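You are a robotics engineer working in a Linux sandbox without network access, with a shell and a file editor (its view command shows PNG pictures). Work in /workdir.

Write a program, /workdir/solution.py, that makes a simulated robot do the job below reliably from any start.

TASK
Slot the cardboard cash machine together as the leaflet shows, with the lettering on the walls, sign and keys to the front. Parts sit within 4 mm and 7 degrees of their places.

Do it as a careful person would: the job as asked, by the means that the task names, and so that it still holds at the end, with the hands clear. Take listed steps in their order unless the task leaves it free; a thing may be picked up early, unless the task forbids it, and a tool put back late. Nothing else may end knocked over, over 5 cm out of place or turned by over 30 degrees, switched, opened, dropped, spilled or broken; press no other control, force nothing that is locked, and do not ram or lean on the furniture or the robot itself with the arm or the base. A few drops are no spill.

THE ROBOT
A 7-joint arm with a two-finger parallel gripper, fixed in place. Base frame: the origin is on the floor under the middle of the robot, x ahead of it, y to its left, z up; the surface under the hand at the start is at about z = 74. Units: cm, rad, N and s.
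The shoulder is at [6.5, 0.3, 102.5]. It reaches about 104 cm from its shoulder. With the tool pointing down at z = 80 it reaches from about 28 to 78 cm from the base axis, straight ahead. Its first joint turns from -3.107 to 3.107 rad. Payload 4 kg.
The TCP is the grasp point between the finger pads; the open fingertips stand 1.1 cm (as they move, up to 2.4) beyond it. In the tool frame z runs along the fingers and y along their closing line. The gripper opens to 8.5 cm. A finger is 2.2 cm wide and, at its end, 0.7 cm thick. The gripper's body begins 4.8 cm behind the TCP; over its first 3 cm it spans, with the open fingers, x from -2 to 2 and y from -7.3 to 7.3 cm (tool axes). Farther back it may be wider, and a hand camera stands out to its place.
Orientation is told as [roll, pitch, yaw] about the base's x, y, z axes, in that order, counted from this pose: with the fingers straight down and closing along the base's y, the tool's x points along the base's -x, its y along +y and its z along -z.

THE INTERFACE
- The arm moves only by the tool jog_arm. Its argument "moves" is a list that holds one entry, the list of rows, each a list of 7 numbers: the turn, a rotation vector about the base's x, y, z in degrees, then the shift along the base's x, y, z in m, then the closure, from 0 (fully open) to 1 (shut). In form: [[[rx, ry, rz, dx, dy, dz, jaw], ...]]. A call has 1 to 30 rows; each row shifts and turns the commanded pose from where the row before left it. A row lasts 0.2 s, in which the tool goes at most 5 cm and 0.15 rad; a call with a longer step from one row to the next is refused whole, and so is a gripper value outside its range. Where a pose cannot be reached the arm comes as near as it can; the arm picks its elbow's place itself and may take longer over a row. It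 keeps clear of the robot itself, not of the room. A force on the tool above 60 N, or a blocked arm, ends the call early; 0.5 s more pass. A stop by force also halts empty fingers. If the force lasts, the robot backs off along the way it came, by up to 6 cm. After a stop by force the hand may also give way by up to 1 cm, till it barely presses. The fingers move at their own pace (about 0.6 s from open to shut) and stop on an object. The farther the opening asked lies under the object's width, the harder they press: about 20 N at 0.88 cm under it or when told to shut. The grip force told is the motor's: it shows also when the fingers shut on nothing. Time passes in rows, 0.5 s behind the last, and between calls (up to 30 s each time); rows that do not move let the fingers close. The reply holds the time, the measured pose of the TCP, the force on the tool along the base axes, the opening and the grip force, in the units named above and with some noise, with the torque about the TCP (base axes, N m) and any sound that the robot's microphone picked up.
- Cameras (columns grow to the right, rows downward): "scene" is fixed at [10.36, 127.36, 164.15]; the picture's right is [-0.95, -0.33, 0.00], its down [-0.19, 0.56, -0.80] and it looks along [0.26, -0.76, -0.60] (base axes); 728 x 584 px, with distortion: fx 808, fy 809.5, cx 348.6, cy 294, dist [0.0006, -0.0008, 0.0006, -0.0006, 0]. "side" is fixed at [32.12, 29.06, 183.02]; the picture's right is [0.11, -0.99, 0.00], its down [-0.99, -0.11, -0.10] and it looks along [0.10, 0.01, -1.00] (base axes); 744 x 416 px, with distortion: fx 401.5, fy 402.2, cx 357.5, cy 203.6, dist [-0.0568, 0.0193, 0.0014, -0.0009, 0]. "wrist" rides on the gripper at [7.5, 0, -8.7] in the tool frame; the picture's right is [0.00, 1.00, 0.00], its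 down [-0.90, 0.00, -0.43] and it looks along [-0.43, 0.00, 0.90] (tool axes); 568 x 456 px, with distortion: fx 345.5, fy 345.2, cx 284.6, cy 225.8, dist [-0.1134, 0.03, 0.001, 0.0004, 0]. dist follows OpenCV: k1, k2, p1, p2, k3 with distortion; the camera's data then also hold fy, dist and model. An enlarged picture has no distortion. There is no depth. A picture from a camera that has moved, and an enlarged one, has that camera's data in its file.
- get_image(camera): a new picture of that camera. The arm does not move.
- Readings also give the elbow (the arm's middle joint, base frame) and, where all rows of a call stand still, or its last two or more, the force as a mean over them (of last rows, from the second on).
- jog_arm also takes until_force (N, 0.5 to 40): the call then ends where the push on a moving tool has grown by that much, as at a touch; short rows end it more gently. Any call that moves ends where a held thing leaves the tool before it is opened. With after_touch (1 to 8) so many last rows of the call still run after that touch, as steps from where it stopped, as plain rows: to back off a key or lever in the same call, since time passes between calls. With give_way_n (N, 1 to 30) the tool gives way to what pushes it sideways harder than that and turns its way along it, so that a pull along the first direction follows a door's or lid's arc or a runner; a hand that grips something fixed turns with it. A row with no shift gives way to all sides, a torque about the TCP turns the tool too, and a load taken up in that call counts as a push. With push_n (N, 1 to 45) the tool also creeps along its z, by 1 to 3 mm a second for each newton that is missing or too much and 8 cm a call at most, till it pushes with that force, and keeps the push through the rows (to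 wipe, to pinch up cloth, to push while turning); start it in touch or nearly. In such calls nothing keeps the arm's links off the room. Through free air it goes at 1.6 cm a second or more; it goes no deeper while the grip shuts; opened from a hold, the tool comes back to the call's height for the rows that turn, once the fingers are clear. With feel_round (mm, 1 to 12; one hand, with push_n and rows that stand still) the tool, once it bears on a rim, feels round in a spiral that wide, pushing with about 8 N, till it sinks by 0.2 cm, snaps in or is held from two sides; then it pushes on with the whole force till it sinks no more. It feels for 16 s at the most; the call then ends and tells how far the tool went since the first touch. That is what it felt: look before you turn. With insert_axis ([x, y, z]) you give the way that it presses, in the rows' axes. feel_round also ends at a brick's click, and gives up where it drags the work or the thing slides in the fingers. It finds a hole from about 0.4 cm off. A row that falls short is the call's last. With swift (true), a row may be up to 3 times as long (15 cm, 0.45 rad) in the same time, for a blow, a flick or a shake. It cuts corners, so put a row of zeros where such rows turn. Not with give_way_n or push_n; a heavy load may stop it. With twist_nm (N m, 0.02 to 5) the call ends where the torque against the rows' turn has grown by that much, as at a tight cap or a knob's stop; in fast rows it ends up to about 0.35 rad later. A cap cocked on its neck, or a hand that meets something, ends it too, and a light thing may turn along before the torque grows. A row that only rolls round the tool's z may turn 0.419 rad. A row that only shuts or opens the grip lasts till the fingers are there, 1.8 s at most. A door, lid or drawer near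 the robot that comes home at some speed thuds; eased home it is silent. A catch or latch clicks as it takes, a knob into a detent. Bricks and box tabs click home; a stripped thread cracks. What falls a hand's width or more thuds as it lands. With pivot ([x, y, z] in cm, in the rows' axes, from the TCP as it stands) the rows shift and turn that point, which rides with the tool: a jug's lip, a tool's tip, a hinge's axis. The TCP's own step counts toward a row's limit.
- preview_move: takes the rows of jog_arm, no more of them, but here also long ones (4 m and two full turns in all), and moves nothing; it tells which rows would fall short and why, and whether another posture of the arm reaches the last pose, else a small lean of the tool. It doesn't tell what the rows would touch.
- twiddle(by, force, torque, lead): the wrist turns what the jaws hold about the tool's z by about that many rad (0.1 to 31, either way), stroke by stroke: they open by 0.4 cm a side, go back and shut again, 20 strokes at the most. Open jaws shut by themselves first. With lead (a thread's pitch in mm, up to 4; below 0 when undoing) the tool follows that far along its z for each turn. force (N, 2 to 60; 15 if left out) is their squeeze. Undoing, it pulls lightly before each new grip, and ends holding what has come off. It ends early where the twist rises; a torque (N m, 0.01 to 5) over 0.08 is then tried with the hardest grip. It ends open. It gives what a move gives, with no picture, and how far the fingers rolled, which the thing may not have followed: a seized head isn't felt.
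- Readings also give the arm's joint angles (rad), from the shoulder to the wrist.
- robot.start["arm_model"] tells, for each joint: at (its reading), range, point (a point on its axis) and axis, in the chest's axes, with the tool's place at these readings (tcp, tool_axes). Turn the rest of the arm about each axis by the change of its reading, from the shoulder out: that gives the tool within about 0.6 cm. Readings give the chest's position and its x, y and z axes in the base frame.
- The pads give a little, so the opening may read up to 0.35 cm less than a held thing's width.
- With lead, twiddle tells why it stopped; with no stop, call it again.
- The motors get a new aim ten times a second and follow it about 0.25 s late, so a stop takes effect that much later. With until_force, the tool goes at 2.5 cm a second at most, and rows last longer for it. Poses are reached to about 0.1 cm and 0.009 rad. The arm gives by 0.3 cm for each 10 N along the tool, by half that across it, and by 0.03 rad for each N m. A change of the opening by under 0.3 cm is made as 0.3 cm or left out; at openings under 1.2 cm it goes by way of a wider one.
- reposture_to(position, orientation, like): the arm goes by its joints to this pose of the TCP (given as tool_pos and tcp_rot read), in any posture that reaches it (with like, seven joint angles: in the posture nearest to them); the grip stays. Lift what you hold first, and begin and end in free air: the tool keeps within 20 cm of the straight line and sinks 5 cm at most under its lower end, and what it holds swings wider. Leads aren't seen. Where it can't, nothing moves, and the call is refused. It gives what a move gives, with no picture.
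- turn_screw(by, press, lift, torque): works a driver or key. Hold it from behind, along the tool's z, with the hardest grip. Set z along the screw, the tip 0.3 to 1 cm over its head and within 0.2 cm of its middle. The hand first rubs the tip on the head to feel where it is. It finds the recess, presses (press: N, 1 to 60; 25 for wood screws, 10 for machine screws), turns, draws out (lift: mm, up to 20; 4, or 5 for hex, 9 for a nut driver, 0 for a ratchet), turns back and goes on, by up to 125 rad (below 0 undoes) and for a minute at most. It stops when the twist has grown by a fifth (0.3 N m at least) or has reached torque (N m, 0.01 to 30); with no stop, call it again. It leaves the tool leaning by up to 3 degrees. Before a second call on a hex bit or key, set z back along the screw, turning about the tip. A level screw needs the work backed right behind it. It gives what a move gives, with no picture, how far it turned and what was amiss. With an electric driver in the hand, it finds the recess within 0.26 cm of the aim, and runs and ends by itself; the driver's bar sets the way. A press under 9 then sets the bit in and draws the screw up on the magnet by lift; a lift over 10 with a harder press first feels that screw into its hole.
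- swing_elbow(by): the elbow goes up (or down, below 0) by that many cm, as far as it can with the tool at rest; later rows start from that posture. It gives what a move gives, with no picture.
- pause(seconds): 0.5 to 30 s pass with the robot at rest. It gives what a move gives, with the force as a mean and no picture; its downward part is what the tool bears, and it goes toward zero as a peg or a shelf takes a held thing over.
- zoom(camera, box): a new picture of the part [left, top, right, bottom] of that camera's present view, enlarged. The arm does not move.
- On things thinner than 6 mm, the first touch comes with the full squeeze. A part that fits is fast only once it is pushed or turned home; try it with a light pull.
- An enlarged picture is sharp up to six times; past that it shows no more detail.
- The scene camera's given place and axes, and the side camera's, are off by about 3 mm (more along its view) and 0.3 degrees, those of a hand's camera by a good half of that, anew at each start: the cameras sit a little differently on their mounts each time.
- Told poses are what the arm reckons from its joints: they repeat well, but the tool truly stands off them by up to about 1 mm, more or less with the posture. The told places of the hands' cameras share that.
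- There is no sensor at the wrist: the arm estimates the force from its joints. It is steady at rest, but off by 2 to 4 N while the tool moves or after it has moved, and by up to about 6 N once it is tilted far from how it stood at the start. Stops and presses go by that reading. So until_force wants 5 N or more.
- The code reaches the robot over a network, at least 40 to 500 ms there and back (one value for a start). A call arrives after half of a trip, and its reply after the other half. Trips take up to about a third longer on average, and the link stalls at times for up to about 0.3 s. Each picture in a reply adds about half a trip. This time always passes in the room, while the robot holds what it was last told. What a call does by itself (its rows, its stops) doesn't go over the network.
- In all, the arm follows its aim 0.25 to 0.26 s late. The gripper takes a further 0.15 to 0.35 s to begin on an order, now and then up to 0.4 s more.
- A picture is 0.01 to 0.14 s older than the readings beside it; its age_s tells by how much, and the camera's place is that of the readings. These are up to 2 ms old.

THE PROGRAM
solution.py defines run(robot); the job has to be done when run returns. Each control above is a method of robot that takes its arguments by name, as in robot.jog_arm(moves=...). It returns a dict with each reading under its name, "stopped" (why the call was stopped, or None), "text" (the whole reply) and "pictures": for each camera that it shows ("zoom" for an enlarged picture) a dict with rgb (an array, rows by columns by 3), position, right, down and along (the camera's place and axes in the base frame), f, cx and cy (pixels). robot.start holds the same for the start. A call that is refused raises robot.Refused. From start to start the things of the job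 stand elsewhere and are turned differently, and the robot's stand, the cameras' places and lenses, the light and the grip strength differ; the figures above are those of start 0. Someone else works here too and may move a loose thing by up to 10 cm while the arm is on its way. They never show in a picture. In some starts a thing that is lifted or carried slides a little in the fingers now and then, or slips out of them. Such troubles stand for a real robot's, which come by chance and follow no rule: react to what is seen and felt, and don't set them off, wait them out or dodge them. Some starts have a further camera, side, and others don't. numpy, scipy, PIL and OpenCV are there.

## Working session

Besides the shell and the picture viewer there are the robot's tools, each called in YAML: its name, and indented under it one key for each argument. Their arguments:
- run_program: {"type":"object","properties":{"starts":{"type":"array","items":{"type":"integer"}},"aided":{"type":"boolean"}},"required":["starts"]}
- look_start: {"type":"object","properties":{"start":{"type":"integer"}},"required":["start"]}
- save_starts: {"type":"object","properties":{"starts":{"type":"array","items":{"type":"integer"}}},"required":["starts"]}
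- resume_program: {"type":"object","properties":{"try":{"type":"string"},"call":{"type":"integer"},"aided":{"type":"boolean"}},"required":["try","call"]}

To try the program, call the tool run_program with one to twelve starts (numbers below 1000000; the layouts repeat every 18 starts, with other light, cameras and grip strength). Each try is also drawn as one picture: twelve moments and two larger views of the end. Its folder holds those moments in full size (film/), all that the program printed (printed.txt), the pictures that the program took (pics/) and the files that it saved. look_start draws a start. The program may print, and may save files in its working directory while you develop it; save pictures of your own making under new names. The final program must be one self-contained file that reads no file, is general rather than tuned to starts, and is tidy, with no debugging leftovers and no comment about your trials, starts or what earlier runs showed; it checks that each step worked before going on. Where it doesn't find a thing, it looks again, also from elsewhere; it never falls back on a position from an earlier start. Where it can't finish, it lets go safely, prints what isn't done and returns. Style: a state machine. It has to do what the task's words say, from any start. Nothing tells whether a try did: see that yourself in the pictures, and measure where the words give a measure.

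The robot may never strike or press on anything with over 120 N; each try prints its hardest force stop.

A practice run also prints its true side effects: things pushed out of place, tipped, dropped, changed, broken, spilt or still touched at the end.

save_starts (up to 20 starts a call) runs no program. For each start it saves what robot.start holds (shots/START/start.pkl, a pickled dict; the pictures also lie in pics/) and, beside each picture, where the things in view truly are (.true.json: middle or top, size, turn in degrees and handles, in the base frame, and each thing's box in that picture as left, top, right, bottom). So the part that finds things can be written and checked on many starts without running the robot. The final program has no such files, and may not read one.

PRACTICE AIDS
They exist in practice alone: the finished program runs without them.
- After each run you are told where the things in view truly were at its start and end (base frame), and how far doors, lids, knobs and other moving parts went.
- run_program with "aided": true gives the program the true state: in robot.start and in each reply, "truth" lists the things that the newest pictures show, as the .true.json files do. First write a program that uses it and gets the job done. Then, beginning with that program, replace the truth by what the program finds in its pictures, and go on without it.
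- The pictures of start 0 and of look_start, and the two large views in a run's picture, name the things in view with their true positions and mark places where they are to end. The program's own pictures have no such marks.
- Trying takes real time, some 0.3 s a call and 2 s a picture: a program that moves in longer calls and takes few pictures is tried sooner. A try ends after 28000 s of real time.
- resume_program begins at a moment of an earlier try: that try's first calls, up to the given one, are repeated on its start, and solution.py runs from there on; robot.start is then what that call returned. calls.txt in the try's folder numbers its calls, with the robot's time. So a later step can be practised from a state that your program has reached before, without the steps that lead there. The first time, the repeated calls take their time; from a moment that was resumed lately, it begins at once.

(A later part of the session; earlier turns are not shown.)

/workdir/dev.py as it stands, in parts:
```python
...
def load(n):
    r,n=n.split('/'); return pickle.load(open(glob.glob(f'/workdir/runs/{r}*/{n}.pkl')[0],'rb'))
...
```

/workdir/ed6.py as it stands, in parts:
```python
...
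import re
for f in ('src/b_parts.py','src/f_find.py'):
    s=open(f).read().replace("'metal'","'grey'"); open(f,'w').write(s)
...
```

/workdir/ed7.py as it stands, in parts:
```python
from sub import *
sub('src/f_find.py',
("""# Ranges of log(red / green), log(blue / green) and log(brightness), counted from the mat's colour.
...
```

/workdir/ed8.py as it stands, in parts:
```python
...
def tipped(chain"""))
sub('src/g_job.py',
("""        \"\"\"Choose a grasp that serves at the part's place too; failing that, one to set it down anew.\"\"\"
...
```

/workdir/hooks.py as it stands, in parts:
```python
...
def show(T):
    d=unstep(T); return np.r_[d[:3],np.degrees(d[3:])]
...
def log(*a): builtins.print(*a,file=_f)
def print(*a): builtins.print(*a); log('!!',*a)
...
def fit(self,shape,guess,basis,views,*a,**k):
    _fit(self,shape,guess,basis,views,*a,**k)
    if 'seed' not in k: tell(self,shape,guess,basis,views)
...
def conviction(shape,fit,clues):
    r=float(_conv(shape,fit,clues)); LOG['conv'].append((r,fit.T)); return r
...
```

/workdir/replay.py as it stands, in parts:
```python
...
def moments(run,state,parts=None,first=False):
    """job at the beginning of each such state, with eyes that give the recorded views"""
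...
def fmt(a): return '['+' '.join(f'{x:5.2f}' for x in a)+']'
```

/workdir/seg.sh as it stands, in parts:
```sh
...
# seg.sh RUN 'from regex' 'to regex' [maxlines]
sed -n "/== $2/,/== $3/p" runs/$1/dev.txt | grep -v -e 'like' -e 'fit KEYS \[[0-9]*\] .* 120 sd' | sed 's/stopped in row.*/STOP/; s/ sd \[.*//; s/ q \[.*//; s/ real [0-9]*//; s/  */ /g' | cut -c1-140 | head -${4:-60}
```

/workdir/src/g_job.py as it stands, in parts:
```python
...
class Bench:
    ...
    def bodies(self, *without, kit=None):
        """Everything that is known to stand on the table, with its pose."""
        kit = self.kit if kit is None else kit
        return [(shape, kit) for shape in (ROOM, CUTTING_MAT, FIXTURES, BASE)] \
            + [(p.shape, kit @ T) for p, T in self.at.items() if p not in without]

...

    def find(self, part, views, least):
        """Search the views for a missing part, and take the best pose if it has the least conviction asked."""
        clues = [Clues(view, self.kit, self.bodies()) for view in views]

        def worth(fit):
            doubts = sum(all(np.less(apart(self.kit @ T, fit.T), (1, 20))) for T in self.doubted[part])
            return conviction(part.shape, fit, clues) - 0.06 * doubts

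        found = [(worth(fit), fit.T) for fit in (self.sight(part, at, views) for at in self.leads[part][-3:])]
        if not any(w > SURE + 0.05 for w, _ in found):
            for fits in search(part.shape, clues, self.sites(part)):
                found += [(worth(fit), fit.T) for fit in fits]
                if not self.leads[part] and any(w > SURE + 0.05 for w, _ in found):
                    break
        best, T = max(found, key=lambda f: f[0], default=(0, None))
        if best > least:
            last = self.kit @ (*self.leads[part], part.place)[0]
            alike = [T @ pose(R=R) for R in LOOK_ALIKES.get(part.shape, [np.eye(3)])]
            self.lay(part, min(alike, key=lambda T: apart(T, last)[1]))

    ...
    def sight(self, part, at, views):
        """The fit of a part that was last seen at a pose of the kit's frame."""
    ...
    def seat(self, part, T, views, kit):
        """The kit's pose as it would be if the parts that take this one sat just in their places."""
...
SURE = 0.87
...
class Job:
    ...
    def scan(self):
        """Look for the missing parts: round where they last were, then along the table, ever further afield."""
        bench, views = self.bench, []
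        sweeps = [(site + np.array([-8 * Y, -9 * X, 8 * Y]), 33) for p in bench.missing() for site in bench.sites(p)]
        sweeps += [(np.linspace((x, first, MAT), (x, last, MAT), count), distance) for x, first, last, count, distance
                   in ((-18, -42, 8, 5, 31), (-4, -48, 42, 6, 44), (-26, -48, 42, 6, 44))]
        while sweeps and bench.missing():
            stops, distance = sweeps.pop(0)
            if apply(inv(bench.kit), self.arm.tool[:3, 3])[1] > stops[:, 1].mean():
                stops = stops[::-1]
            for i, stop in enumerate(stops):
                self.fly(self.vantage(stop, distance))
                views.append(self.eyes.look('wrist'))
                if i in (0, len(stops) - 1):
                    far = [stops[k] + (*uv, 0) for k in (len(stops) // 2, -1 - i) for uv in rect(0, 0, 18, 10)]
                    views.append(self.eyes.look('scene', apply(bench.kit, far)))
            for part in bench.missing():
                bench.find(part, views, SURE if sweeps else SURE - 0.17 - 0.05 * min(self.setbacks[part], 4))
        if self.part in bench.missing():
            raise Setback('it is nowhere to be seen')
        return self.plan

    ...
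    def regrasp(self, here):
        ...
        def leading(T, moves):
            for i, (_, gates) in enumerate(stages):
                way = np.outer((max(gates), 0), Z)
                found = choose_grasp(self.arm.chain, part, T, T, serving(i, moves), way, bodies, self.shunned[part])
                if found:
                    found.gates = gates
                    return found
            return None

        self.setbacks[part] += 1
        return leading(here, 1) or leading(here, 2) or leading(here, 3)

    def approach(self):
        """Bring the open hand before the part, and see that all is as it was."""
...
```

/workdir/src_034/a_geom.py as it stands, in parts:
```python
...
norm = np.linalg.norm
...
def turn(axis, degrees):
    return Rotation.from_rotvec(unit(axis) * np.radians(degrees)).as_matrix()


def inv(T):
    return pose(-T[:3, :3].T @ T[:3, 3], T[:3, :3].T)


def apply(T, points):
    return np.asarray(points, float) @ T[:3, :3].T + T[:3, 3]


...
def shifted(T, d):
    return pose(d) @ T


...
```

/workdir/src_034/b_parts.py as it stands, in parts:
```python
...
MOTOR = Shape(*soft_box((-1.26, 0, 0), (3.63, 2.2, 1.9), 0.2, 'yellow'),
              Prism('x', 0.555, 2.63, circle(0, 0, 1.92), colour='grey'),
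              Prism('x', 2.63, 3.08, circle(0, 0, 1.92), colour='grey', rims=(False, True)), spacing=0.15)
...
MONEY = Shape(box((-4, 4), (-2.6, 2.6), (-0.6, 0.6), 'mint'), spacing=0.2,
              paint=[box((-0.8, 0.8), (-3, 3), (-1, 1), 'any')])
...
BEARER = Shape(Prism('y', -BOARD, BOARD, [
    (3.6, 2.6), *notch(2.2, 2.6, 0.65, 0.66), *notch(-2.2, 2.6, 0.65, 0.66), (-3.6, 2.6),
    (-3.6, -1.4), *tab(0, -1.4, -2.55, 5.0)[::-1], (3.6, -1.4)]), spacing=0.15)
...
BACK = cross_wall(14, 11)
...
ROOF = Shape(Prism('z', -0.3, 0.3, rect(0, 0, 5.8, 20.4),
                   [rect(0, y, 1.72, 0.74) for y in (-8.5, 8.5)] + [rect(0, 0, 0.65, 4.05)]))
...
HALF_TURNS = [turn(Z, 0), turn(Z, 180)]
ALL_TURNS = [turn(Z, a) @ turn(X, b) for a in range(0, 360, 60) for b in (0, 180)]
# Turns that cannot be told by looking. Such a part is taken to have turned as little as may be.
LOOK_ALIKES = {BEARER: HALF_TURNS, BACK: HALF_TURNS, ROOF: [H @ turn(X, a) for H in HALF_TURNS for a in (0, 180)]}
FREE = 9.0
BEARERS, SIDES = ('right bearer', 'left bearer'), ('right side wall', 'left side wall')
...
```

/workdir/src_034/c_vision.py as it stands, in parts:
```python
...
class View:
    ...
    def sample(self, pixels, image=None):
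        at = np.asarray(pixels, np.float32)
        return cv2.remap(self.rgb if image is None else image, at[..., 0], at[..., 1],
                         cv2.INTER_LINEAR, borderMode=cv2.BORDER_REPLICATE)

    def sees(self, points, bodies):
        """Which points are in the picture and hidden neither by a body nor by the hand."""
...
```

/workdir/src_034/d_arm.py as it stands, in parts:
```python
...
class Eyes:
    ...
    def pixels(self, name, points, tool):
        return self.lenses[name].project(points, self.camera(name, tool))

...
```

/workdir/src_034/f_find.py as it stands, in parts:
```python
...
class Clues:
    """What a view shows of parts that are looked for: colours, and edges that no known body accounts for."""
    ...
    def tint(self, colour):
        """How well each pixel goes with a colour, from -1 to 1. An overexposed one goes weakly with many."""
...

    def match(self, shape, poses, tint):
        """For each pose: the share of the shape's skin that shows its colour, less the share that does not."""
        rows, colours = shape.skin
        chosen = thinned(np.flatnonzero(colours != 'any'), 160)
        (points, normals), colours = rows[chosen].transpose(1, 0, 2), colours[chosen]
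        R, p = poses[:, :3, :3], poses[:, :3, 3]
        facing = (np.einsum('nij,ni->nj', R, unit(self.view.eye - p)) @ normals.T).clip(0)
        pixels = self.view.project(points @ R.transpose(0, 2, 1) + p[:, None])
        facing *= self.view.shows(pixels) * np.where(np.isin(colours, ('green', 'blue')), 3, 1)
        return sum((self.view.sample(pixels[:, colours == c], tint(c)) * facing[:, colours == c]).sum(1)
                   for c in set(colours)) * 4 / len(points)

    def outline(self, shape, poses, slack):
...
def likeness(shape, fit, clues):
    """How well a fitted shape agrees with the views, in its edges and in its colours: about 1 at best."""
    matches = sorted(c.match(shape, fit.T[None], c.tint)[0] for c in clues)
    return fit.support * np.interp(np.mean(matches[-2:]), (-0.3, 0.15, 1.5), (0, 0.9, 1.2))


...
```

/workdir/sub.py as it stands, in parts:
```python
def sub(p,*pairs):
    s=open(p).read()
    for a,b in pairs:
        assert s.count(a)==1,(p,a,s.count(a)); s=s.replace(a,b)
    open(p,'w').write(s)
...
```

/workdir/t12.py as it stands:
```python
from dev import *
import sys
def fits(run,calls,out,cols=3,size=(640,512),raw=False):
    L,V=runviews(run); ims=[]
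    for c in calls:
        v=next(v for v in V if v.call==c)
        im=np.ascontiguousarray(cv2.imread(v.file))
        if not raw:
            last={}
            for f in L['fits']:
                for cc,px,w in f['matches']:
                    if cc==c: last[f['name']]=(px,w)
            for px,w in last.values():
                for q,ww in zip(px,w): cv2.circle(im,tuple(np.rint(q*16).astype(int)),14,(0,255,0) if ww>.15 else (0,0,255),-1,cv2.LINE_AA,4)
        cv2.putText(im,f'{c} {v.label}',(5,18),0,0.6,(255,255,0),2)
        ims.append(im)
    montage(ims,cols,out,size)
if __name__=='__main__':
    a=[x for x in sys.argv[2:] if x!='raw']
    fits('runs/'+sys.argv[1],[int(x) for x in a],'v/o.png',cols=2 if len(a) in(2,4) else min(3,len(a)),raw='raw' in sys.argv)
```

```bash
cd /workdir && sed -n '/== card:plan/,/== key block:plan/p' runs/035_start147/dev.txt | grep -v 'like\|choose_grasp None' | grep '== card:\(grip\|carry\|scan\|drag\|approach\)\|CARD\|!!\|choose_grasp\|off\|DROP\|find\|STOP\|stopped' | sed 's/stopped in row.*/STOP/; s/ sd \[.*//; s/ q \[.*//; s/ real [0-9]*//; s/  */ /g' | cut -c1-170 | head -70
```

```text
 choose_grasp c1.30 w0.3 o1.3 r1.3 tcp[0.00 0.00 5.02] z[-0.00 0.00 -1.00] cam[ 1.00 0.00 -0.00] 2s
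== card:approach call 576
 fit CARD [579] [-0.07 0.78 0.00 -6.81 -0.23 -0.17] 0.99/0.72 211
!! card: it has been shifted
 choose_grasp c1.33 w0.3 o1.3 r1.3 tcp[0.00 0.00 5.02] z[-0.00 0.00 -1.00] cam[ 1.00 0.00 -0.00] 1s
== card:approach call 591
 fit CARD [594] [ 0.06 -0.06 0.00 0.09 0.23 0.19] 0.95/0.73 148
== card:grip call 595
 600 jog 3 t 1044.9 off [-12.52 -25.54 -0.34] rot [-6.70 -0.05 0.02] F [-0.3, -0.5, -1.5] w 0.29 31.0 3s 
== card:carry call 600
 DROP at 0.93
 602 jog 13 t 1048.7 off [-0.09 0.09 9.99] rot [0.23 0.35 0.02] F [-0.8, -2.0, 0.9] w 1.48 0.1
 603 pau se=1 t 1050.2 off [-0.09 0.10 9.96] rot [0.23 0.35 0.02] F [-0.9, -2.0, 0.8] w 1.48 0.1
!! card: it has slipped out of the fingers
== card:scan call 604
 find card 5 None [(0.76, 2.0, -13.8, 2.6), (0.73, 2.3, -14.5, 2.8), (0.73, 1.4, -13.8, 2.7)] 89s
 find card 12 None [(0.81, 1.9, -13.8, 2.5), (0.81, 1.9, -13.8, 2.5), (0.76, 2.0, -13.8, 2.6)] 67s
 find card 20 None [(0.57, 7.3, -24.9, -1.0), (0.55, -3.4, -26.5, 0.9), (0.54, -3.4, -25.7, 0.9)] 114s
 find card 28 None [(0.57, 7.3, -24.9, -1.0), (0.55, -3.4, -26.5, 0.9), (0.54, -3.4, -25.7, 0.9)] 133s
!! card: it is nowhere to be seen
== card:scan call 673
 find card 5 None [(0.81, 2.0, -13.8, 2.5), (0.8, 2.0, -13.8, 2.5), (0.77, 2.0, -13.8, 2.5)] 38s
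 find card 12 None [(0.81, 2.0, -13.8, 2.5), (0.8, 2.0, -13.8, 2.5), (0.77, 2.0, -13.8, 2.5)] 53s
 find card 20 None [(0.57, 7.3, -24.8, -1.0), (0.56, 7.3, -24.8, -1.1), (0.55, -3.3, -25.8, 1.0)] 44s
 find card 28 [ 7.27 -24.83 -0.75 0.24 -127.17 -127.17] [(0.57, 7.3, -24.8, -1.0), (0.56, 7.3, -24.8, -1.1), (0.55, -3.3, -25.8, 1.0)] 61s
 choose_grasp c1.80 w0.3 o1.3 r1.3 tcp[0.00 0.00 5.02] z[-0.00 0.00 -1.00] cam[ 1.00 0.00 -0.00] 0s
 choose_grasp c1.68 w0.3 o1.3 r1.3 tcp[0.00 0.00 5.02] z[-0.00 0.00 -1.00] cam[-1.00 0.00 0.00] 0s
 choose_grasp c2.00 w0.3 o1.3 r1.4 tcp[-1.57 0.00 5.10] z[ 0.61 0.00 -0.79] cam[0.79 0.00 0.61] 0s
 choose_grasp c1.13 w0.3 o1.3 r1.3 tcp[0.64 0.00 4.04] z[-0.38 0.00 -0.92] cam[ 0.92 0.00 -0.38] 0s
 choose_grasp c0.85 w0.3 o1.3 r1.3 tcp[0.00 0.00 3.62] z[-0.00 0.00 -1.00] cam[-1.00 0.00 0.00] 0s
 choose_grasp c1.95 w0.3 o1.3 r1.3 tcp[-2.78 0.00 1.05] z[ 0.79 0.00 -0.61] cam[-0.61 0.00 -0.79] 0s
 choose_grasp c1.18 w0.3 o1.3 r1.3 tcp[-2.10 0.00 -0.04] z[1.00 0.00 0.00] cam[ 0.00 0.00 -1.00] 0s
 choose_grasp c1.95 w0.3 o1.3 r1.3 tcp[2.78 0.00 1.05] z[-0.79 0.00 -0.61] cam[ 0.61 0.00 -0.79] 0s
 choose_grasp c6.83 w5.0 o7.2 r6.1 tcp[0.00 2.12 2.11] z[ 0.00 -0.87 -0.50] cam[ 0.00 0.50 -0.87] 0s
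 choose_grasp c7.14 w5.0 o6.5 r6.1 tcp[ 0.00 2.07 -0.22] z[ 0.00 -0.79 -0.61] cam[ 0.00 0.61 -0.79] 0s
 choose_grasp c7.19 w5.0 o7.2 r6.1 tcp[0.00 2.12 0.32] z[ 0.00 -0.87 -0.50] cam[ 0.00 -0.50 0.87] 0s
 choose_grasp c6.82 w5.0 o7.2 r6.1 tcp[ 0.00 1.87 -1.19] z[ 0.00 -0.61 -0.79] cam[ 0.00 0.79 -0.61] 0s
 choose_grasp c6.72 w5.0 o7.2 r6.1 tcp[0.00 1.75 1.21] z[ 0.00 -0.50 -0.87] cam[ 0.00 0.87 -0.50] 0s
 choose_grasp c6.88 w5.0 o7.2 r6.1 tcp[0.00 1.75 1.21] z[ 0.00 -0.50 -0.87] cam[ 0.00 0.87 -0.50] 0s
 choose_grasp c7.46 w5.0 o7.2 r6.1 tcp[0.00 2.12 2.11] z[ 0.00 -0.87 -0.50] cam[ 0.00 0.50 -0.87] 0s
 choose_grasp c7.17 w5.0 o7.2 r6.1 tcp[ 0.00 2.05 -0.28] z[ 0.00 -0.71 0.71] cam[ 0.00 -0.71 -0.71] 1s
== card:approach call 758
 fit CARD [761] [ 0.11 -0.07 -0.20 -0.17 -0.19 0.01] 0.76/0.52 206
 fit CARD [761] [-0.59 -0.07 -0.19 -0.18 -0.26 0.03] 0.77/0.54 206
 fit CARD [761] [-0.00 -0.01 0.01 -0.02 0.01 0.03] 0.77/0.53 206
!! card: it has been shifted
 choose_grasp c1.80 w0.3 o1.3 r1.3 tcp[0.00 0.00 5.02] z[-0.00 0.00 -1.00] cam[ 1.00 0.00 -0.00] 1s
 choose_grasp c1.68 w0.3 o1.3 r1.3 tcp[0.00 0.00 5.02] z[-0.00 0.00 -1.00] cam[-1.00 0.00 0.00] 1s
 choose_grasp c2.00 w0.3 o1.3 r1.4 tcp[-1.57 0.00 5.10] z[ 0.61 0.00 -0.79] cam[0.79 0.00 0.61] 1s
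 choose_grasp c1.13 w0.3 o1.3 r1.3 tcp[0.64 0.00 4.04] z[-0.38 0.00 -0.92] cam[ 0.92 0.00 -0.38] 0s
 choose_grasp c0.85 w0.3 o1.3 r1.3 tcp[0.00 0.00 3.62] z[-0.00 0.00 -1.00] cam[-1.00 0.00 0.00] 0s
 choose_grasp c1.95 w0.3 o1.3 r1.3 tcp[-2.78 0.00 1.05] z[ 0.79 0.00 -0.61] cam[-0.61 0.00 -0.79] 0s
 choose_grasp c1.18 w0.3 o1.3 r1.3 tcp[-2.10 0.00 -0.04] z[1.00 0.00 0.00] cam[ 0.00 0.00 -1.00] 0s
 choose_grasp c1.95 w0.3 o1.3 r1.3 tcp[2.78 0.00 1.05] z[-0.79 0.00 -0.61] cam[ 0.61 0.00 -0.79] 0s
 choose_grasp c6.83 w5.0 o7.2 r6.1 tcp[0.00 2.12 2.11] z[ 0.00 -0.87 -0.50] cam[ 0.00 0.50 -0.87] 1s
 choose_grasp c7.14 w5.0 o6.5 r6.1 tcp[ 0.00 2.07 -0.22] z[ 0.00 -0.79 -0.61] cam[ 0.00 0.61 -0.79] 1s
 choose_grasp c7.19 w5.0 o7.2 r6.1 tcp[0.00 2.12 0.32] z[ 0.00 -0.87 -0.50] cam[ 0.00 -0.50 0.87] 0s
 choose_grasp c6.82 w5.0 o7.2 r6.1 tcp[ 0.00 1.87 -1.19] z[ 0.00 -0.61 -0.79] cam[ 0.00 0.79 -0.61] 0s
 choose_grasp c6.72 w5.0 o7.2 r6.1 tcp[0.00 1.75 1.21] z[ 0.00 -0.50 -0.87] cam[ 0.00 0.87 -0.50] 0s
 choose_grasp c6.88 w5.0 o7.2 r6.1 tcp[0.00 1.75 1.21] z[ 0.00 -0.50 -0.87] cam[ 0.00 0.87 -0.50] 0s
 choose_grasp c7.46 w5.0 o7.2 r6.1 tcp[0.00 2.12 2.11] z[ 0.00 -0.87 -0.50] cam[ 0.00 0.50 -0.87] 0s
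 choose_grasp c7.46 w5.0 o7.2 r6.1 tcp[ 0.00 2.05 -0.28] z[ 0.00 -0.71 0.71] cam[0.00 0.71 0.71] 1s
== card:approach call 774
 fit CARD [777] [ 0.05 0.09 0.13 -0.25 0.13 0.02] 0.91/0.63 174
== card:grip call 778
!! card: the fingers did not close on it as they should
== card:scan call 786
 find card 5 None [(0.52, 4.2, -17.7, -1.0), (0.4, -2.2, -21.4, 2.4), (0.38, -2.6, -26.1, 2.6)] 49s
 find card 10 None [(0.66, -2.7, -4.9, 10.3), (0.64, -2.6, -4.9, 10.5), (0.56, -3.2, -4.2, 10.1)] 55s
 find card 17 None [(0.67, -2.7, -4.9, 10.4), (0.66, -2.7, -4.9, 10.4), (0.64, -2.8, -4.7, 10.3)] 73s
```

```bash
cd /workdir && python - <<'E'
import pickle
L=pickle.load(open('runs/035_start147/log.pkl','rb'))
print([(v['call'],v['name'][0]) for v in L['views'] if 604<v['call']<640])
E
python t12.py 035_start147 607 608 612 615 raw
```

```text
[(607, 'w'), (608, 's'), (611, 'w'), (614, 'w'), (615, 's'), (618, 'w'), (619, 's'), (622, 'w'), (625, 'w'), (628, 'w'), (631, 'w'), (632, 's'), (635, 'w'), (636, 's'), (639, 'w')]Traceback (most recent call last):
  File "/workdir/t12.py", line 20, in <module>
    fits('runs/'+sys.argv[1],[int(x) for x in a],'v/o.png',cols=2 if len(a) in(2,4) else min(3,len(a)),raw='raw' in sys.argv)
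    ~~~~^^^^^^^^^^^^^^^^^^^^^^^^^^^^^^^^^^^^^^^^^^^^^^^^^^^^^^^^^^^^^^^^^^^^^^^^^^^^^^^^^^^^^^^^^^^^^^^^^^^^^^^^^^^^^^^^^^^^^
  File "/workdir/t12.py", line 6, in fits
    v=next(v for v in V if v.call==c)
StopIteration
```

```bash
cd /workdir && python t12.py 035_start147 607 608 611 614 raw
```

```text
(no output)
```

View /workdir/v/o.png

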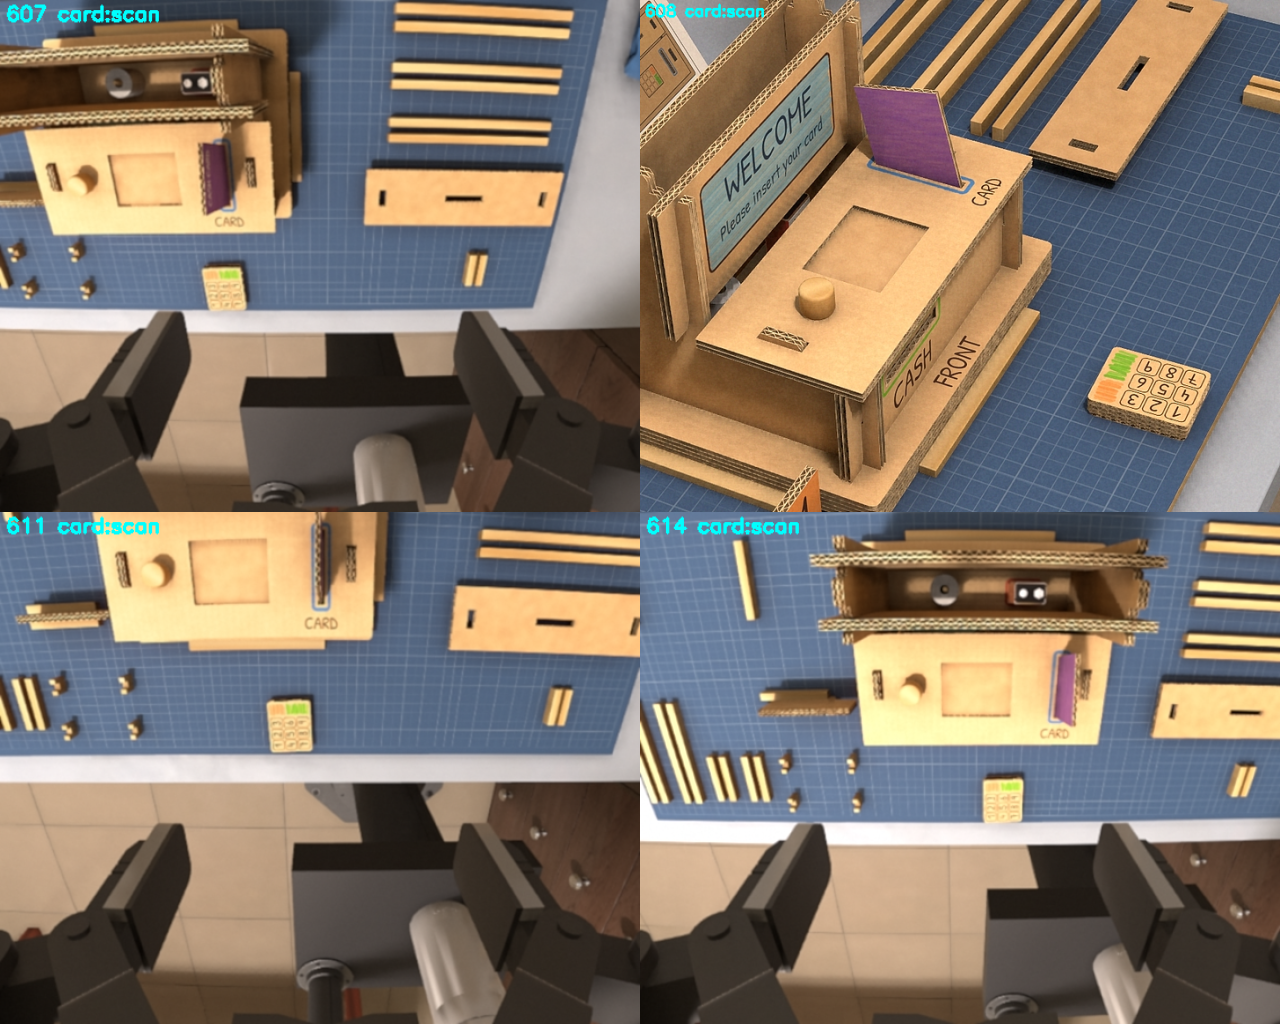

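```bash
cd /workdir && cat src/c_vision.py | sed -n 60,205p
```

```text
class Edges:
    """The picture's contrast across each visible edge point of a shape."""

    def __init__(self, view, shape, T, basis, bodies, most):
        self.view = view
        p, along, n1, n2 = shape.edges.transpose(1, 0, 2)
        to_eye = unit(apply(inv(T), view.eye) - p)
        f1, f2 = (n1 * to_eye).sum(1), (n2 * to_eye).sum(1)
        outline = f1 * f2 < 0
        crease = (np.minimum(f1, f2) > 0.12) & ((n1 * n2).sum(1) < 0.75)
        i = np.flatnonzero((outline | crease) & (np.abs((along * to_eye).sum(1)) < 0.97))
        i = thinned(i[view.shows(view.project(apply(T, p[i])))], 3 * most)
        i = thinned(i[view.sees(apply(T, p[i]), [(shape, T), *bodies])], most)
        self.points = p[i]
        if not len(i):
            return
        self.pixels = view.project(apply(T, self.points))
        tangent = view.project(apply(T, self.points + 0.1 * along[i])) - self.pixels
        self.normals = unit(tangent[:, ::-1] * [1, -1])
        outward = view.project(apply(T, self.points + 0.05 * (n1 + n2)[i])) - self.pixels
        self.normals *= np.where((outward * self.normals).sum(1) < 0, -1, 1)[:, None]
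        self.slopes = np.stack([self.offsets(T @ step(b * 0.05), self.pixels) / 0.05
                                for b in basis.T], 1)
        distance = norm(apply(T, self.points) - view.eye, axis=1)
        self.noise = np.hypot(0.5, 0.01 * view.f[0] / distance)
        swell = ((self.pixels - self.pixels.mean(0)) * self.normals).sum(1) * (distance.mean() / 1500) ** 2
        self.flaws = np.c_[self.noise, swell, self.normals * view.f[0] * distance.mean() / 230000]
        self.blur = max(1.0, self.noise.mean())
        self.reach = int(np.clip(3 * np.percentile(norm(self.slopes, axis=1), 90), 6 * self.blur, 90))
        line = self.pixels[:, None] + np.arange(-self.reach - 1, self.reach + 2)[:, None] \
            * self.normals[:, None]
        profile = np.mean([view.sample(line + s * tangent[:, None]) for s in (-1, -0.5, 0, 0.5, 1)], 0)
        change = norm(profile[:, 2:] - profile[:, :-2], axis=2)
        self.contrast = change / (profile[:, 1:-1].mean(2) + 60) * view.shows(line[:, 1:-1], 1)
        self.response = self.contrast / (self.contrast + 0.12)

    def offsets(self, T, pixels):
        return ((self.view.project(apply(T, self.points)) - pixels) * self.normals).sum(1)

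    def score(self, trials, blur):
        """The summed response for each trial error of the pose."""
        r = self.response
        if blur > 1:
            r = cv2.GaussianBlur(maximum_filter1d(r, int(blur) | 1, axis=1), (0, 1), blur / 2)
        at = np.clip(np.rint(self.slopes @ trials.T) + self.reach, 0, 2 * self.reach).astype(int)
        return np.take_along_axis(r, at, 1).sum(0)

    def peaks(self, expected, width):
        """The offset and the strength of the best edge near each expected offset."""
        c = self.contrast
        left, mid, right = c[:, :-2], c[:, 1:-1], c[:, 2:]
        at = np.arange(1, 2 * self.reach) - self.reach \
            + 0.5 * (left - right) / np.minimum(left - 2 * mid + right, -1e-6)
        strength = self.response[:, 1:-1] * ((mid >= left) & (mid > right) & (mid > 0.035))
        worth = strength * np.exp(-0.5 * ((at - expected[:, None]) / width) ** 2)
        rows, best = np.arange(len(c)), worth.argmax(1)
        return at[rows, best], worth[rows, best]


class Fit:
    """A shape's pose, refined from a guess so that its edges meet those in the views.

    basis: the guess's likely errors, in the shape's frame (see spread).
    support: the share of the visible edge points that found an edge. merit: how well they did.
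    strain: how far the pose had to move. doubt: what is left of the basis after the fit.
    seed: above 0, the search sets out from a random pose.
    """

    def __init__(self, shape, guess, basis, views, bodies=(), most=260, seed=0):
        rng = np.random.default_rng(seed)
        total = rng.normal(size=basis.shape[1]) * 0.8 * (seed > 0)
        self.T, self.support, self.merit, self.count, self.doubt = guess @ step(basis @ total), 0.0, 0.0, 0, basis
        self.strain = 0.0
        for scale in (1.0, 0.25, 0.0):
            sets = [Edges(v, shape, self.T, basis * max(scale, 0.05), bodies, most) for v in views]
            sets = [s for s in sets if len(s.points)]
            if not sets:
                return
            u = self.search(sets, total, scale, rng) if scale else np.zeros_like(total)
            u = self.settle(sets, u, total, max(scale, 0.05), basis)
            total += u * max(scale, 0.05)
            self.T = self.T @ step(basis @ u * max(scale, 0.05))
        self.strain = 0.002 * total @ total

    @classmethod
    def best(cls, *arguments):
        """The best of several fits that set out from different poses."""
        return max((cls(*arguments, seed=seed) for seed in range(8)), key=lambda fit: fit.merit - fit.strain)

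    @staticmethod
    def search(sets, total, scale, rng):
        """Sample poses, ever closer round the best ones."""
        count = sum(len(s.points) for s in sets)
        size = np.median(np.concatenate([norm(s.slopes, axis=1) for s in sets]))
        best = np.zeros((1, len(total)))
        for width in (1.2, 0.5, 0.22, 0.1, 0.05):
            trials = best[rng.integers(len(best), size=700)] + width * rng.normal(size=(700, len(total)))
            trials = np.vstack([best, trials])
            score = sum(s.score(trials, 0.4 * width * size) for s in sets) / count
            score -= 0.004 * ((total + scale * trials) ** 2).sum(1)
            best = trials[np.argsort(-score)[:24 if width > 0.2 else 6]]
        return best[0]

    def settle(self, sets, u, total, scale, basis):
        """Weighted least squares on the nearest edges.

        Each view may see the shape a little fat, and a far one a little scaled and shifted.
        """
        n, extra = len(u), np.zeros(4 * len(sets))
        own = np.repeat(np.eye(len(sets)), [len(s.points) for s in sets], 0)
        noise = np.concatenate([s.noise for s in sets])
        slopes = np.hstack([np.vstack([s.slopes for s in sets]), block_diag(*(s.flaws for s in sets))])
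        trust = 1 / noise ** 2 / (own @ np.maximum(1, own.sum(0) / 50))
        prior = np.r_[np.full(n, scale), extra + 1]
        u = np.r_[u, extra]
        for width in (2.5, 1.8, 1.3, 1.3, 1.3):
            expected = np.split(slopes @ u, np.cumsum(own.sum(0)).astype(int)[:-1])
            found = [s.peaks(e, width * s.blur) for s, e in zip(sets, expected)]
            at, worth = (np.concatenate(v) for v in zip(*found))
            weighted = slopes.T * worth * trust
            hessian = weighted @ slopes + np.diag(prior ** 2)
            u = np.linalg.solve(hessian, weighted @ at - np.r_[scale * total, extra])
        self.count, self.support, self.merit = len(at), np.mean(worth > 0.15), worth.mean()
        self.doubt = basis * scale @ np.linalg.cholesky(np.linalg.inv(hessian)[:n, :n])
        return u[:n]


def calibrate(sightings, T, pads):
    """The base's pose and the correction of the hand camera's mount.

    sightings: (view, fit) of the base from several sides; pads: (view, fit, tool pose).
    """
    def error(view, fit, body, mount, shift, degrees):
        d = unstep(inv(fit.T) @ view.T @ inv(view.told @ mount) @ body)
        noise = np.hstack([fit.doubt, spread(shift, degrees, pivot=apply(inv(fit.T), view.eye))])
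        return np.linalg.solve(np.linalg.cholesky(noise @ noise.T), d)

    def misfit(d):
        body, mount = T @ step(d[:6]), step(d[6:])
        return np.concatenate([*(error(v, f, body, mount, 0.05, 0.06) for v, f in sightings),
                               *(error(v, f, tool, mount, 0.015, 0.1) for v, f, tool in pads),
                               unstep(body)[3:5] / 0.0005, d[6:9] / 0.3, d[9:] / 0.005])

    d = least_squares(misfit, np.zeros(12), loss='soft_l1', f_scale=2, x_scale=[1, 1, 1, .03, .03, .03] * 2).x
    return T @ step(d[:6]), step(d[6:])
```

```bash
cd /workdir && cat > t64.py <<'E'
from replay import *
import time
for d in sorted(glob.glob('runs/'+sys.argv[1])):
    run=d[5:]
    if not os.path.exists(d+'/log.pkl'): continue
    try: ms=list(moments(run,'scan',first=True))
    except Exception as e: print(run,e); continue
    for j in ms:
        b,part=j.bench,j.part
        if part in b.at or not b.leads[part] or not any(norm((T-part.place)[:2,3])<8 for T in b.leads[part]): continue
        views=j.views[:5]; t=time.time(); out=[]
        clues=[Clues(v,b.kit,b.bodies()) for v in views]
        for h in sorted({0,*part.gates,*(g-0.5 for g in part.gates)}):
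            f=b.sight(part,shifted(part.place,max(h,0)*Z),views)
            out.append((f.support,f.merit,f.count,h,f))
        s,m,n,h,f=max(out,key=lambda o:o[0])
        print(run[4:],f'{part.name:16s}',f'sup {s:.2f} mer {m:.2f} n {n} h {h:.1f} conv {conviction(part.shape,f,clues):.2f}',fmt(show(inv(part.place)@inv(b.kit)@f.T)),[round(float(o[0]),2) for o in out],f'{time.time()-t:.0f}s',flush=True)
E
(OMP_NUM_THREADS=1 timeout 560 python t64.py '035*' > t64a.txt 2>&1 &) ; OMP_NUM_THREADS=1 timeout 560 python t64.py '03[0-4]*' > t64b.txt 2>&1; sleep 20; cat t64a.txt t64b.txt | cut -c1-190
```

```text
start136 card sleeve      sup 0.72 mer 0.35 n 1018 h 0.6 conv 0.32 [ 0.46  0.59  0.62 -0.13  0.24 -0.22] [0.71, 0.7, 0.72] 17s
start137 back roller      sup 0.73 mer 0.37 n 1115 h 1.4 conv 0.71 [-0.02 -0.11  1.28 -0.60 -0.01  1.64] [0.71, 0.73, 0.7] 15s
start137 front wall       sup 0.57 mer 0.28 n 1225 h 3.0 conv 0.49 [ 0.17  0.47  2.86 -0.33  1.89  0.92] [0.56, 0.57, 0.57] 14s
start138 card sleeve      sup 0.63 mer 0.35 n 943 h 0.6 conv 0.52 [ 0.10  0.17  0.61 -0.14  0.36 -0.40] [0.57, 0.58, 0.63] 13s
start115 roof             sup 0.73 mer 0.43 n 809 h 0.0 conv 0.66 [ 1.32 -0.03 -0.04 -0.21  0.01 -0.13] [0.73, 0.72, 0.72] 13s
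start121 front roller     sup 0.34 mer 0.17 n 1209 h 1.4 conv 0.20 [-0.30 -0.33  1.60  0.03  0.00 -0.46] [0.3, 0.34, 0.32] 15s
start135 card             sup 0.91 mer 0.66 n 463 h 0.0 conv 0.10 [-0.35  0.58 -0.70  1.11 -0.01  0.34] [0.91, 0.54, 0.56, 0.57, 0.61] 18s
```

```bash
cd /workdir; cat t64a.txt | cut -c1-190; pgrep -f t64.py; grep -n 'find card \|!!' runs/034_start135/dev.txt | sed 's/  */ /g' | cut -c1-200; python - <<'E'
import pickle
for r in ('035_start138','035_start147'):
    L=pickle.load(open(f'runs/{r}/log.pkl','rb'))
    print([(c,l) for c,l,_ in L['states'] if l.endswith('scan')], L['views'][-1]['call'])
E
```

```text
start136 card sleeve      sup 0.72 mer 0.35 n 1018 h 0.6 conv 0.32 [ 0.46  0.59  0.62 -0.13  0.24 -0.22] [0.71, 0.7, 0.72] 17s
start137 back roller      sup 0.73 mer 0.37 n 1115 h 1.4 conv 0.71 [-0.02 -0.11  1.28 -0.60 -0.01  1.64] [0.71, 0.73, 0.7] 15s
start137 front wall       sup 0.57 mer 0.28 n 1225 h 3.0 conv 0.49 [ 0.17  0.47  2.86 -0.33  1.89  0.92] [0.56, 0.57, 0.57] 14s
start138 card sleeve      sup 0.63 mer 0.35 n 943 h 0.6 conv 0.52 [ 0.10  0.17  0.61 -0.14  0.36 -0.40] [0.57, 0.58, 0.63] 13s
start139 card             sup 0.69 mer 0.53 n 405 h 0.0 conv 0.12 [ 0.12 -0.27  0.09  2.48  0.28 -0.56] [0.69, 0.59, 0.64, 0.52, 0.67] 15s
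15188
15190
22: find card sleeve 7 [-14.79 -39.98 0.90 0.00 -0.00 74.64] [(0.97, -14.8, -40.0, 0.9), (0.96, -14.8, -40.0, 0.9), (0.96, -14.8, -40.0, 0.9)] 17s
586:!! card: it has slipped out of the fingers
594: find card 5 None [(0.42, -6.5, -11.2, 2.4), (0.39, -6.6, -10.9, 2.4), (0.27, -6.5, -11.2, 2.4)] 28s
600: find card 12 None [(0.85, -6.5, -11.2, 2.5), (0.55, -4.8, -11.7, 1.8), (0.53, -3.8, -7.9, 6.5)] 42s
607: find card 20 None [(0.58, -3.0, -20.9, 0.1), (0.57, -3.5, -26.0, 0.3), (0.56, -3.4, -26.4, 0.5)] 62s
614: find card 28 None [(0.58, -3.0, -20.9, 0.1), (0.57, -3.5, -26.0, 0.3), (0.56, -3.4, -26.4, 0.5)] 84s
615:!! card: it is nowhere to be seen
624: find card 5 None [(0.41, -6.4, -11.2, 2.5), (0.41, -6.4, -11.2, 2.5), (0.39, -6.6, -10.9, 2.4)] 27s
630: find card 12 [ -6.50 -11.15 2.53 -12.73 -12.83 -1.24] [(0.88, -6.5, -11.1, 2.5), (0.84, -6.5, -11.1, 2.5), (0.84, -6.5, -11.1, 2.5)] 34s
[(12, 'battery:scan'), (114, 'card sleeve:scan')] 204
[(12, 'battery:scan'), (42, 'battery:scan'), (177, 'card sleeve:scan'), (224, 'card sleeve:scan'), (423, 'right side wall:scan'), (604, 'card:scan'), (673, 'card:scan'), (786, 'card:scan')] 920
```

```bash
cd /workdir && sleep 60; tail -n +6 t64a.txt | cut -c1-190; cp -r src src_035; python - <<'E'
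from sub import sub
sub('src/f_find.py',
('''    def match(self, shape, poses, tint):
        """For each pose: the share of the shape's skin that shows its colour, less the share that does not."""
''','''    def match(self, shape, poses, tint):
        """For each pose: the share of the shape's skin that shows its colour, less the share that does not.

        For a single pose, what other bodies hide does not count against it.
        """
'''),
('''        return sum((self.view.sample(pixels[:, colours == c], tint(c)) * facing[:, colours == c]).sum(1)
                   for c in set(colours)) * 4 / len(points)
''','''        shown = np.zeros_like(facing)
        for colour in set(colours):
            shown[:, colours == colour] = self.view.sample(pixels[:, colours == colour], tint(colour))
        if len(poses) == 1:
            shown = np.where(self.view.sees(apply(poses[0], points + 0.1 * normals), self.bodies), shown, shown.clip(0))
        return 4 * (shown * facing).mean(1)
'''))
sub('src/b_parts.py',
('''# Turns that cannot be told by looking. Such a part is taken to have turned as little as may be.
LOOK_ALIKES = {BEARER: HALF_TURNS, BACK: HALF_TURNS, ROOF: [H @ turn(X, a) for H in HALF_TURNS for a in (0, 180)]}
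''','''FLIPS = [H @ turn(X, a) for H in HALF_TURNS for a in (0, 180)]
# Turns that cannot be told by looking. Such a part is taken to have turned as little as may be.
LOOK_ALIKES = {BEARER: HALF_TURNS, BACK: HALF_TURNS, ROOF: FLIPS, MONEY: FLIPS, MOTOR: FLIPS[:2]}
'''))
E
sed -n 1,58p src/c_vision.py
```

```text
start140 receipt roll     sup 0.97 mer 0.66 n 577 h 0.0 conv 0.47 [-0.03  0.00  0.00  0.37  0.08 -0.53] [0.97, 0.49, 0.39] 9s
start140 key block        sup 0.99 mer 0.57 n 1284 h 0.3 conv 1.06 [-0.71 -0.30  0.24  0.27 -0.11  1.17] [0.99, 0.99, 0.99] 16s
start141 receipt roll     sup 0.40 mer 0.22 n 534 h 0.0 conv 0.06 [-0.85  0.45  0.01  0.28 -0.32  2.20] [0.4, 0.28, 0.3] 9s
start141 front wall       sup 0.89 mer 0.58 n 1235 h 2.5 conv 0.83 [ 0.06 -0.42  2.95 -0.08  0.61 -0.32] [0.83, 0.89, 0.89] 14s
start141 deck             sup 0.63 mer 0.35 n 1292 h 0.0 conv 0.56 [ 1.00 -0.11 -0.03  0.08  0.09  0.25] [0.63, 0.63, 0.6] 15s
start142 motor            sup 0.73 mer 0.43 n 492 h 0.1 conv 0.08 [ 0.11 -0.05 -0.24 -0.11  0.47  0.30] [0.73, 0.73, 0.65] 11s

# ----------------------------------------------------------------------------
# Pictures, and fitting shapes to their edges
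# ----------------------------------------------------------------------------

class View:
    """A picture with its camera. `mount` corrects the camera's told pose."""

    def __init__(self, picture, mount=None, hand=()):
        axes = np.array([picture[k] for k in ('right', 'down', 'along')], float).T
        self.told = pose(picture['position'], Rotation.from_matrix(axes).as_matrix())
        self.T = self.told if mount is None else self.told @ mount
        self.f = np.array([picture['f'], picture.get('fy', picture['f'])])
        self.centre = np.array([picture['cx'], picture['cy']])
        self.dist = picture.get('dist')
        self.rgb = cv2.GaussianBlur(np.asarray(picture['rgb'], np.float32), (0, 0), 0.7)
        self.size = np.array(self.rgb.shape[1::-1])
        self.hand = list(hand)

    @property
    def eye(self):
        return self.T[:3, 3]

    def project(self, points, T=None):
        p = apply(inv(self.T if T is None else T), points)
        xy = p[..., :2] / np.maximum(p[..., 2:], 1e-3)
        if self.dist is not None:
            k1, k2, p1, p2 = self.dist[:4]
            x, y = xy[..., 0], xy[..., 1]
            r2 = np.minimum(x * x + y * y, 2.0)
            xy = xy * (1 + k1 * r2 + k2 * r2 * r2)[..., None] + np.stack(
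                [2 * p1 * x * y + p2 * (r2 + 2 * x * x), p1 * (r2 + 2 * y * y) + 2 * p2 * x * y], -1)
        return xy * self.f + self.centre

    def onto(self, pixels, height):
        """The points at this height that the pixels show."""
        xy = (np.reshape(pixels, (-1, 2)) - self.centre) / self.f
        if self.dist is not None:
            xy = cv2.undistortPoints(xy[:, None], np.eye(3), np.array(self.dist, float))[:, 0]
        rays = np.c_[xy, np.ones(len(xy))] @ self.T[:3, :3].T
        return self.eye + rays * ((height - self.eye[2]) / rays[:, 2:])

    def shows(self, pixels, margin=3):
        return ((pixels > margin) & (pixels < self.size - 1 - margin)).all(-1)

    def sample(self, pixels, image=None):
        at = np.asarray(pixels, np.float32)
        return cv2.remap(self.rgb if image is None else image, at[..., 0], at[..., 1],
                         cv2.INTER_LINEAR, borderMode=cv2.BORDER_REPLICATE)

    def sees(self, points, bodies):
        """Which points are in the picture and hidden neither by a body nor by the hand."""
        seen = self.shows(self.project(points))
        for shape, T in [*bodies, *self.hand]:
            if seen.any():
                seen[seen] = ~shape.blocks(T, points[seen], self.eye)
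        return seen
```

```bash
cd /workdir && python - <<'E'
from sub import sub
sub('src/f_find.py',
('''    def match(self, shape, poses, tint):
''','''    def match(self, shape, poses, tint, lenient=False):
'''),
('''        For a single pose, what other bodies hide does not count against it.
''','''        lenient: what other bodies hide in the first pose does not count against it.
'''),
('''        if len(poses) == 1:
''','''        if lenient:
'''),
('''c.match(shape, fit.T[None], c.tint)[0]''','''c.match(shape, fit.T[None], c.tint, lenient=True)[0]'''))
sub('src/g_job.py',
('''    def find(self, part, views, least):
        """Search the views for a missing part, and take the best pose if it has the least conviction asked."""
        clues = [Clues(view, self.kit, self.bodies()) for view in views]
''','''    def seek(self, part, views):
        """Poses that the views give a missing part, each with its conviction. It may have fallen into its seat."""
        clues, leads = [Clues(view, self.kit, self.bodies()) for view in views], self.leads[part][-3:]
        if any(norm((T - part.place)[:2, 3]) < 6 for T in leads):
            leads += [shifted(part.place, height * Z) for height in (0, *part.gates)]
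'''),
('''(self.sight(part, at, views) for at in self.leads[part][-3:])]''','''(self.sight(part, at, views) for at in leads)]'''),
('''        best, T = max(found, key=lambda f: f[0], default=(0, None))
        if best > least:
''','''        return found

    def adopt(self, part, found, least):
        """Take the best of the poses found, if it has the least conviction asked."""
        best, T = max(found, key=lambda f: f[0], default=(0, None))
        if best > least:
'''),
('''        bench, views = self.bench, []
        sweeps = [(site''','''        bench, views, found = self.bench, [], defaultdict(list)
        sweeps = [(site'''),
('''            stops, distance = sweeps.pop(0)
''','''            (stops, distance), views = sweeps.pop(0), views[-7:]
'''),
('''                bench.find(part, views, SURE if sweeps else SURE - 0.17 - 0.05 * min(self.setbacks[part], 4))
''','''                found[part] += bench.seek(part, views)
                bench.adopt(part, found[part], SURE if sweeps else SURE - 0.17 - 0.05 * min(self.setbacks[part], 4))
'''))
E
grep -n "_find\|Bench.find" hooks.py tail*.py t*.py | head; grep -n "drags\|regrasp\|fitting" src/*.py tail4.py
```

```text
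hooks.py:67:quiet('find_kit'); _find=Bench.find
hooks.py:70:    try: _find(self,part,views,least)
hooks.py:73:Bench.find=find
src/a_geom.py:4:fitting the models' edges to the pictures of the hand camera and the scene camera. For each part the
src/c_vision.py:3:# Pictures, and fitting shapes to their edges
src/g_job.py:327:        self.setbacks, self.drags, self.shunned = Counter(), Counter(), defaultdict(list)
src/g_job.py:520:        self.grasp = self.fitting(here) or self.regrasp(here) \
src/g_job.py:521:            or choose_drag(self.arm.chain, part, here, bench.bodies(part), self.drags[part])
src/g_job.py:527:    def fitting(self, here):
src/g_job.py:541:    def regrasp(self, here):
src/g_job.py:547:            return [T for T in stages[i][0] if (self.fitting(T) if moves == 1 else leading(T, moves - 1))]
src/g_job.py:591:        self.drags[self.part] += 1
tail4.py:39:_fitting,_regrasp=Job.fitting,Job.regrasp
tail4.py:40:def forced(self): return self.part in T2['dropped'] and self.part.name in T2['drag'] and not self.drags[self.part] and self.setbacks[self.part]<3
tail4.py:41:Job.fitting=lambda self,h:None if forced(self) else _fitting(self,h)
tail4.py:42:Job.regrasp=lambda self,h:None if forced(self) else _regrasp(self,h)
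```

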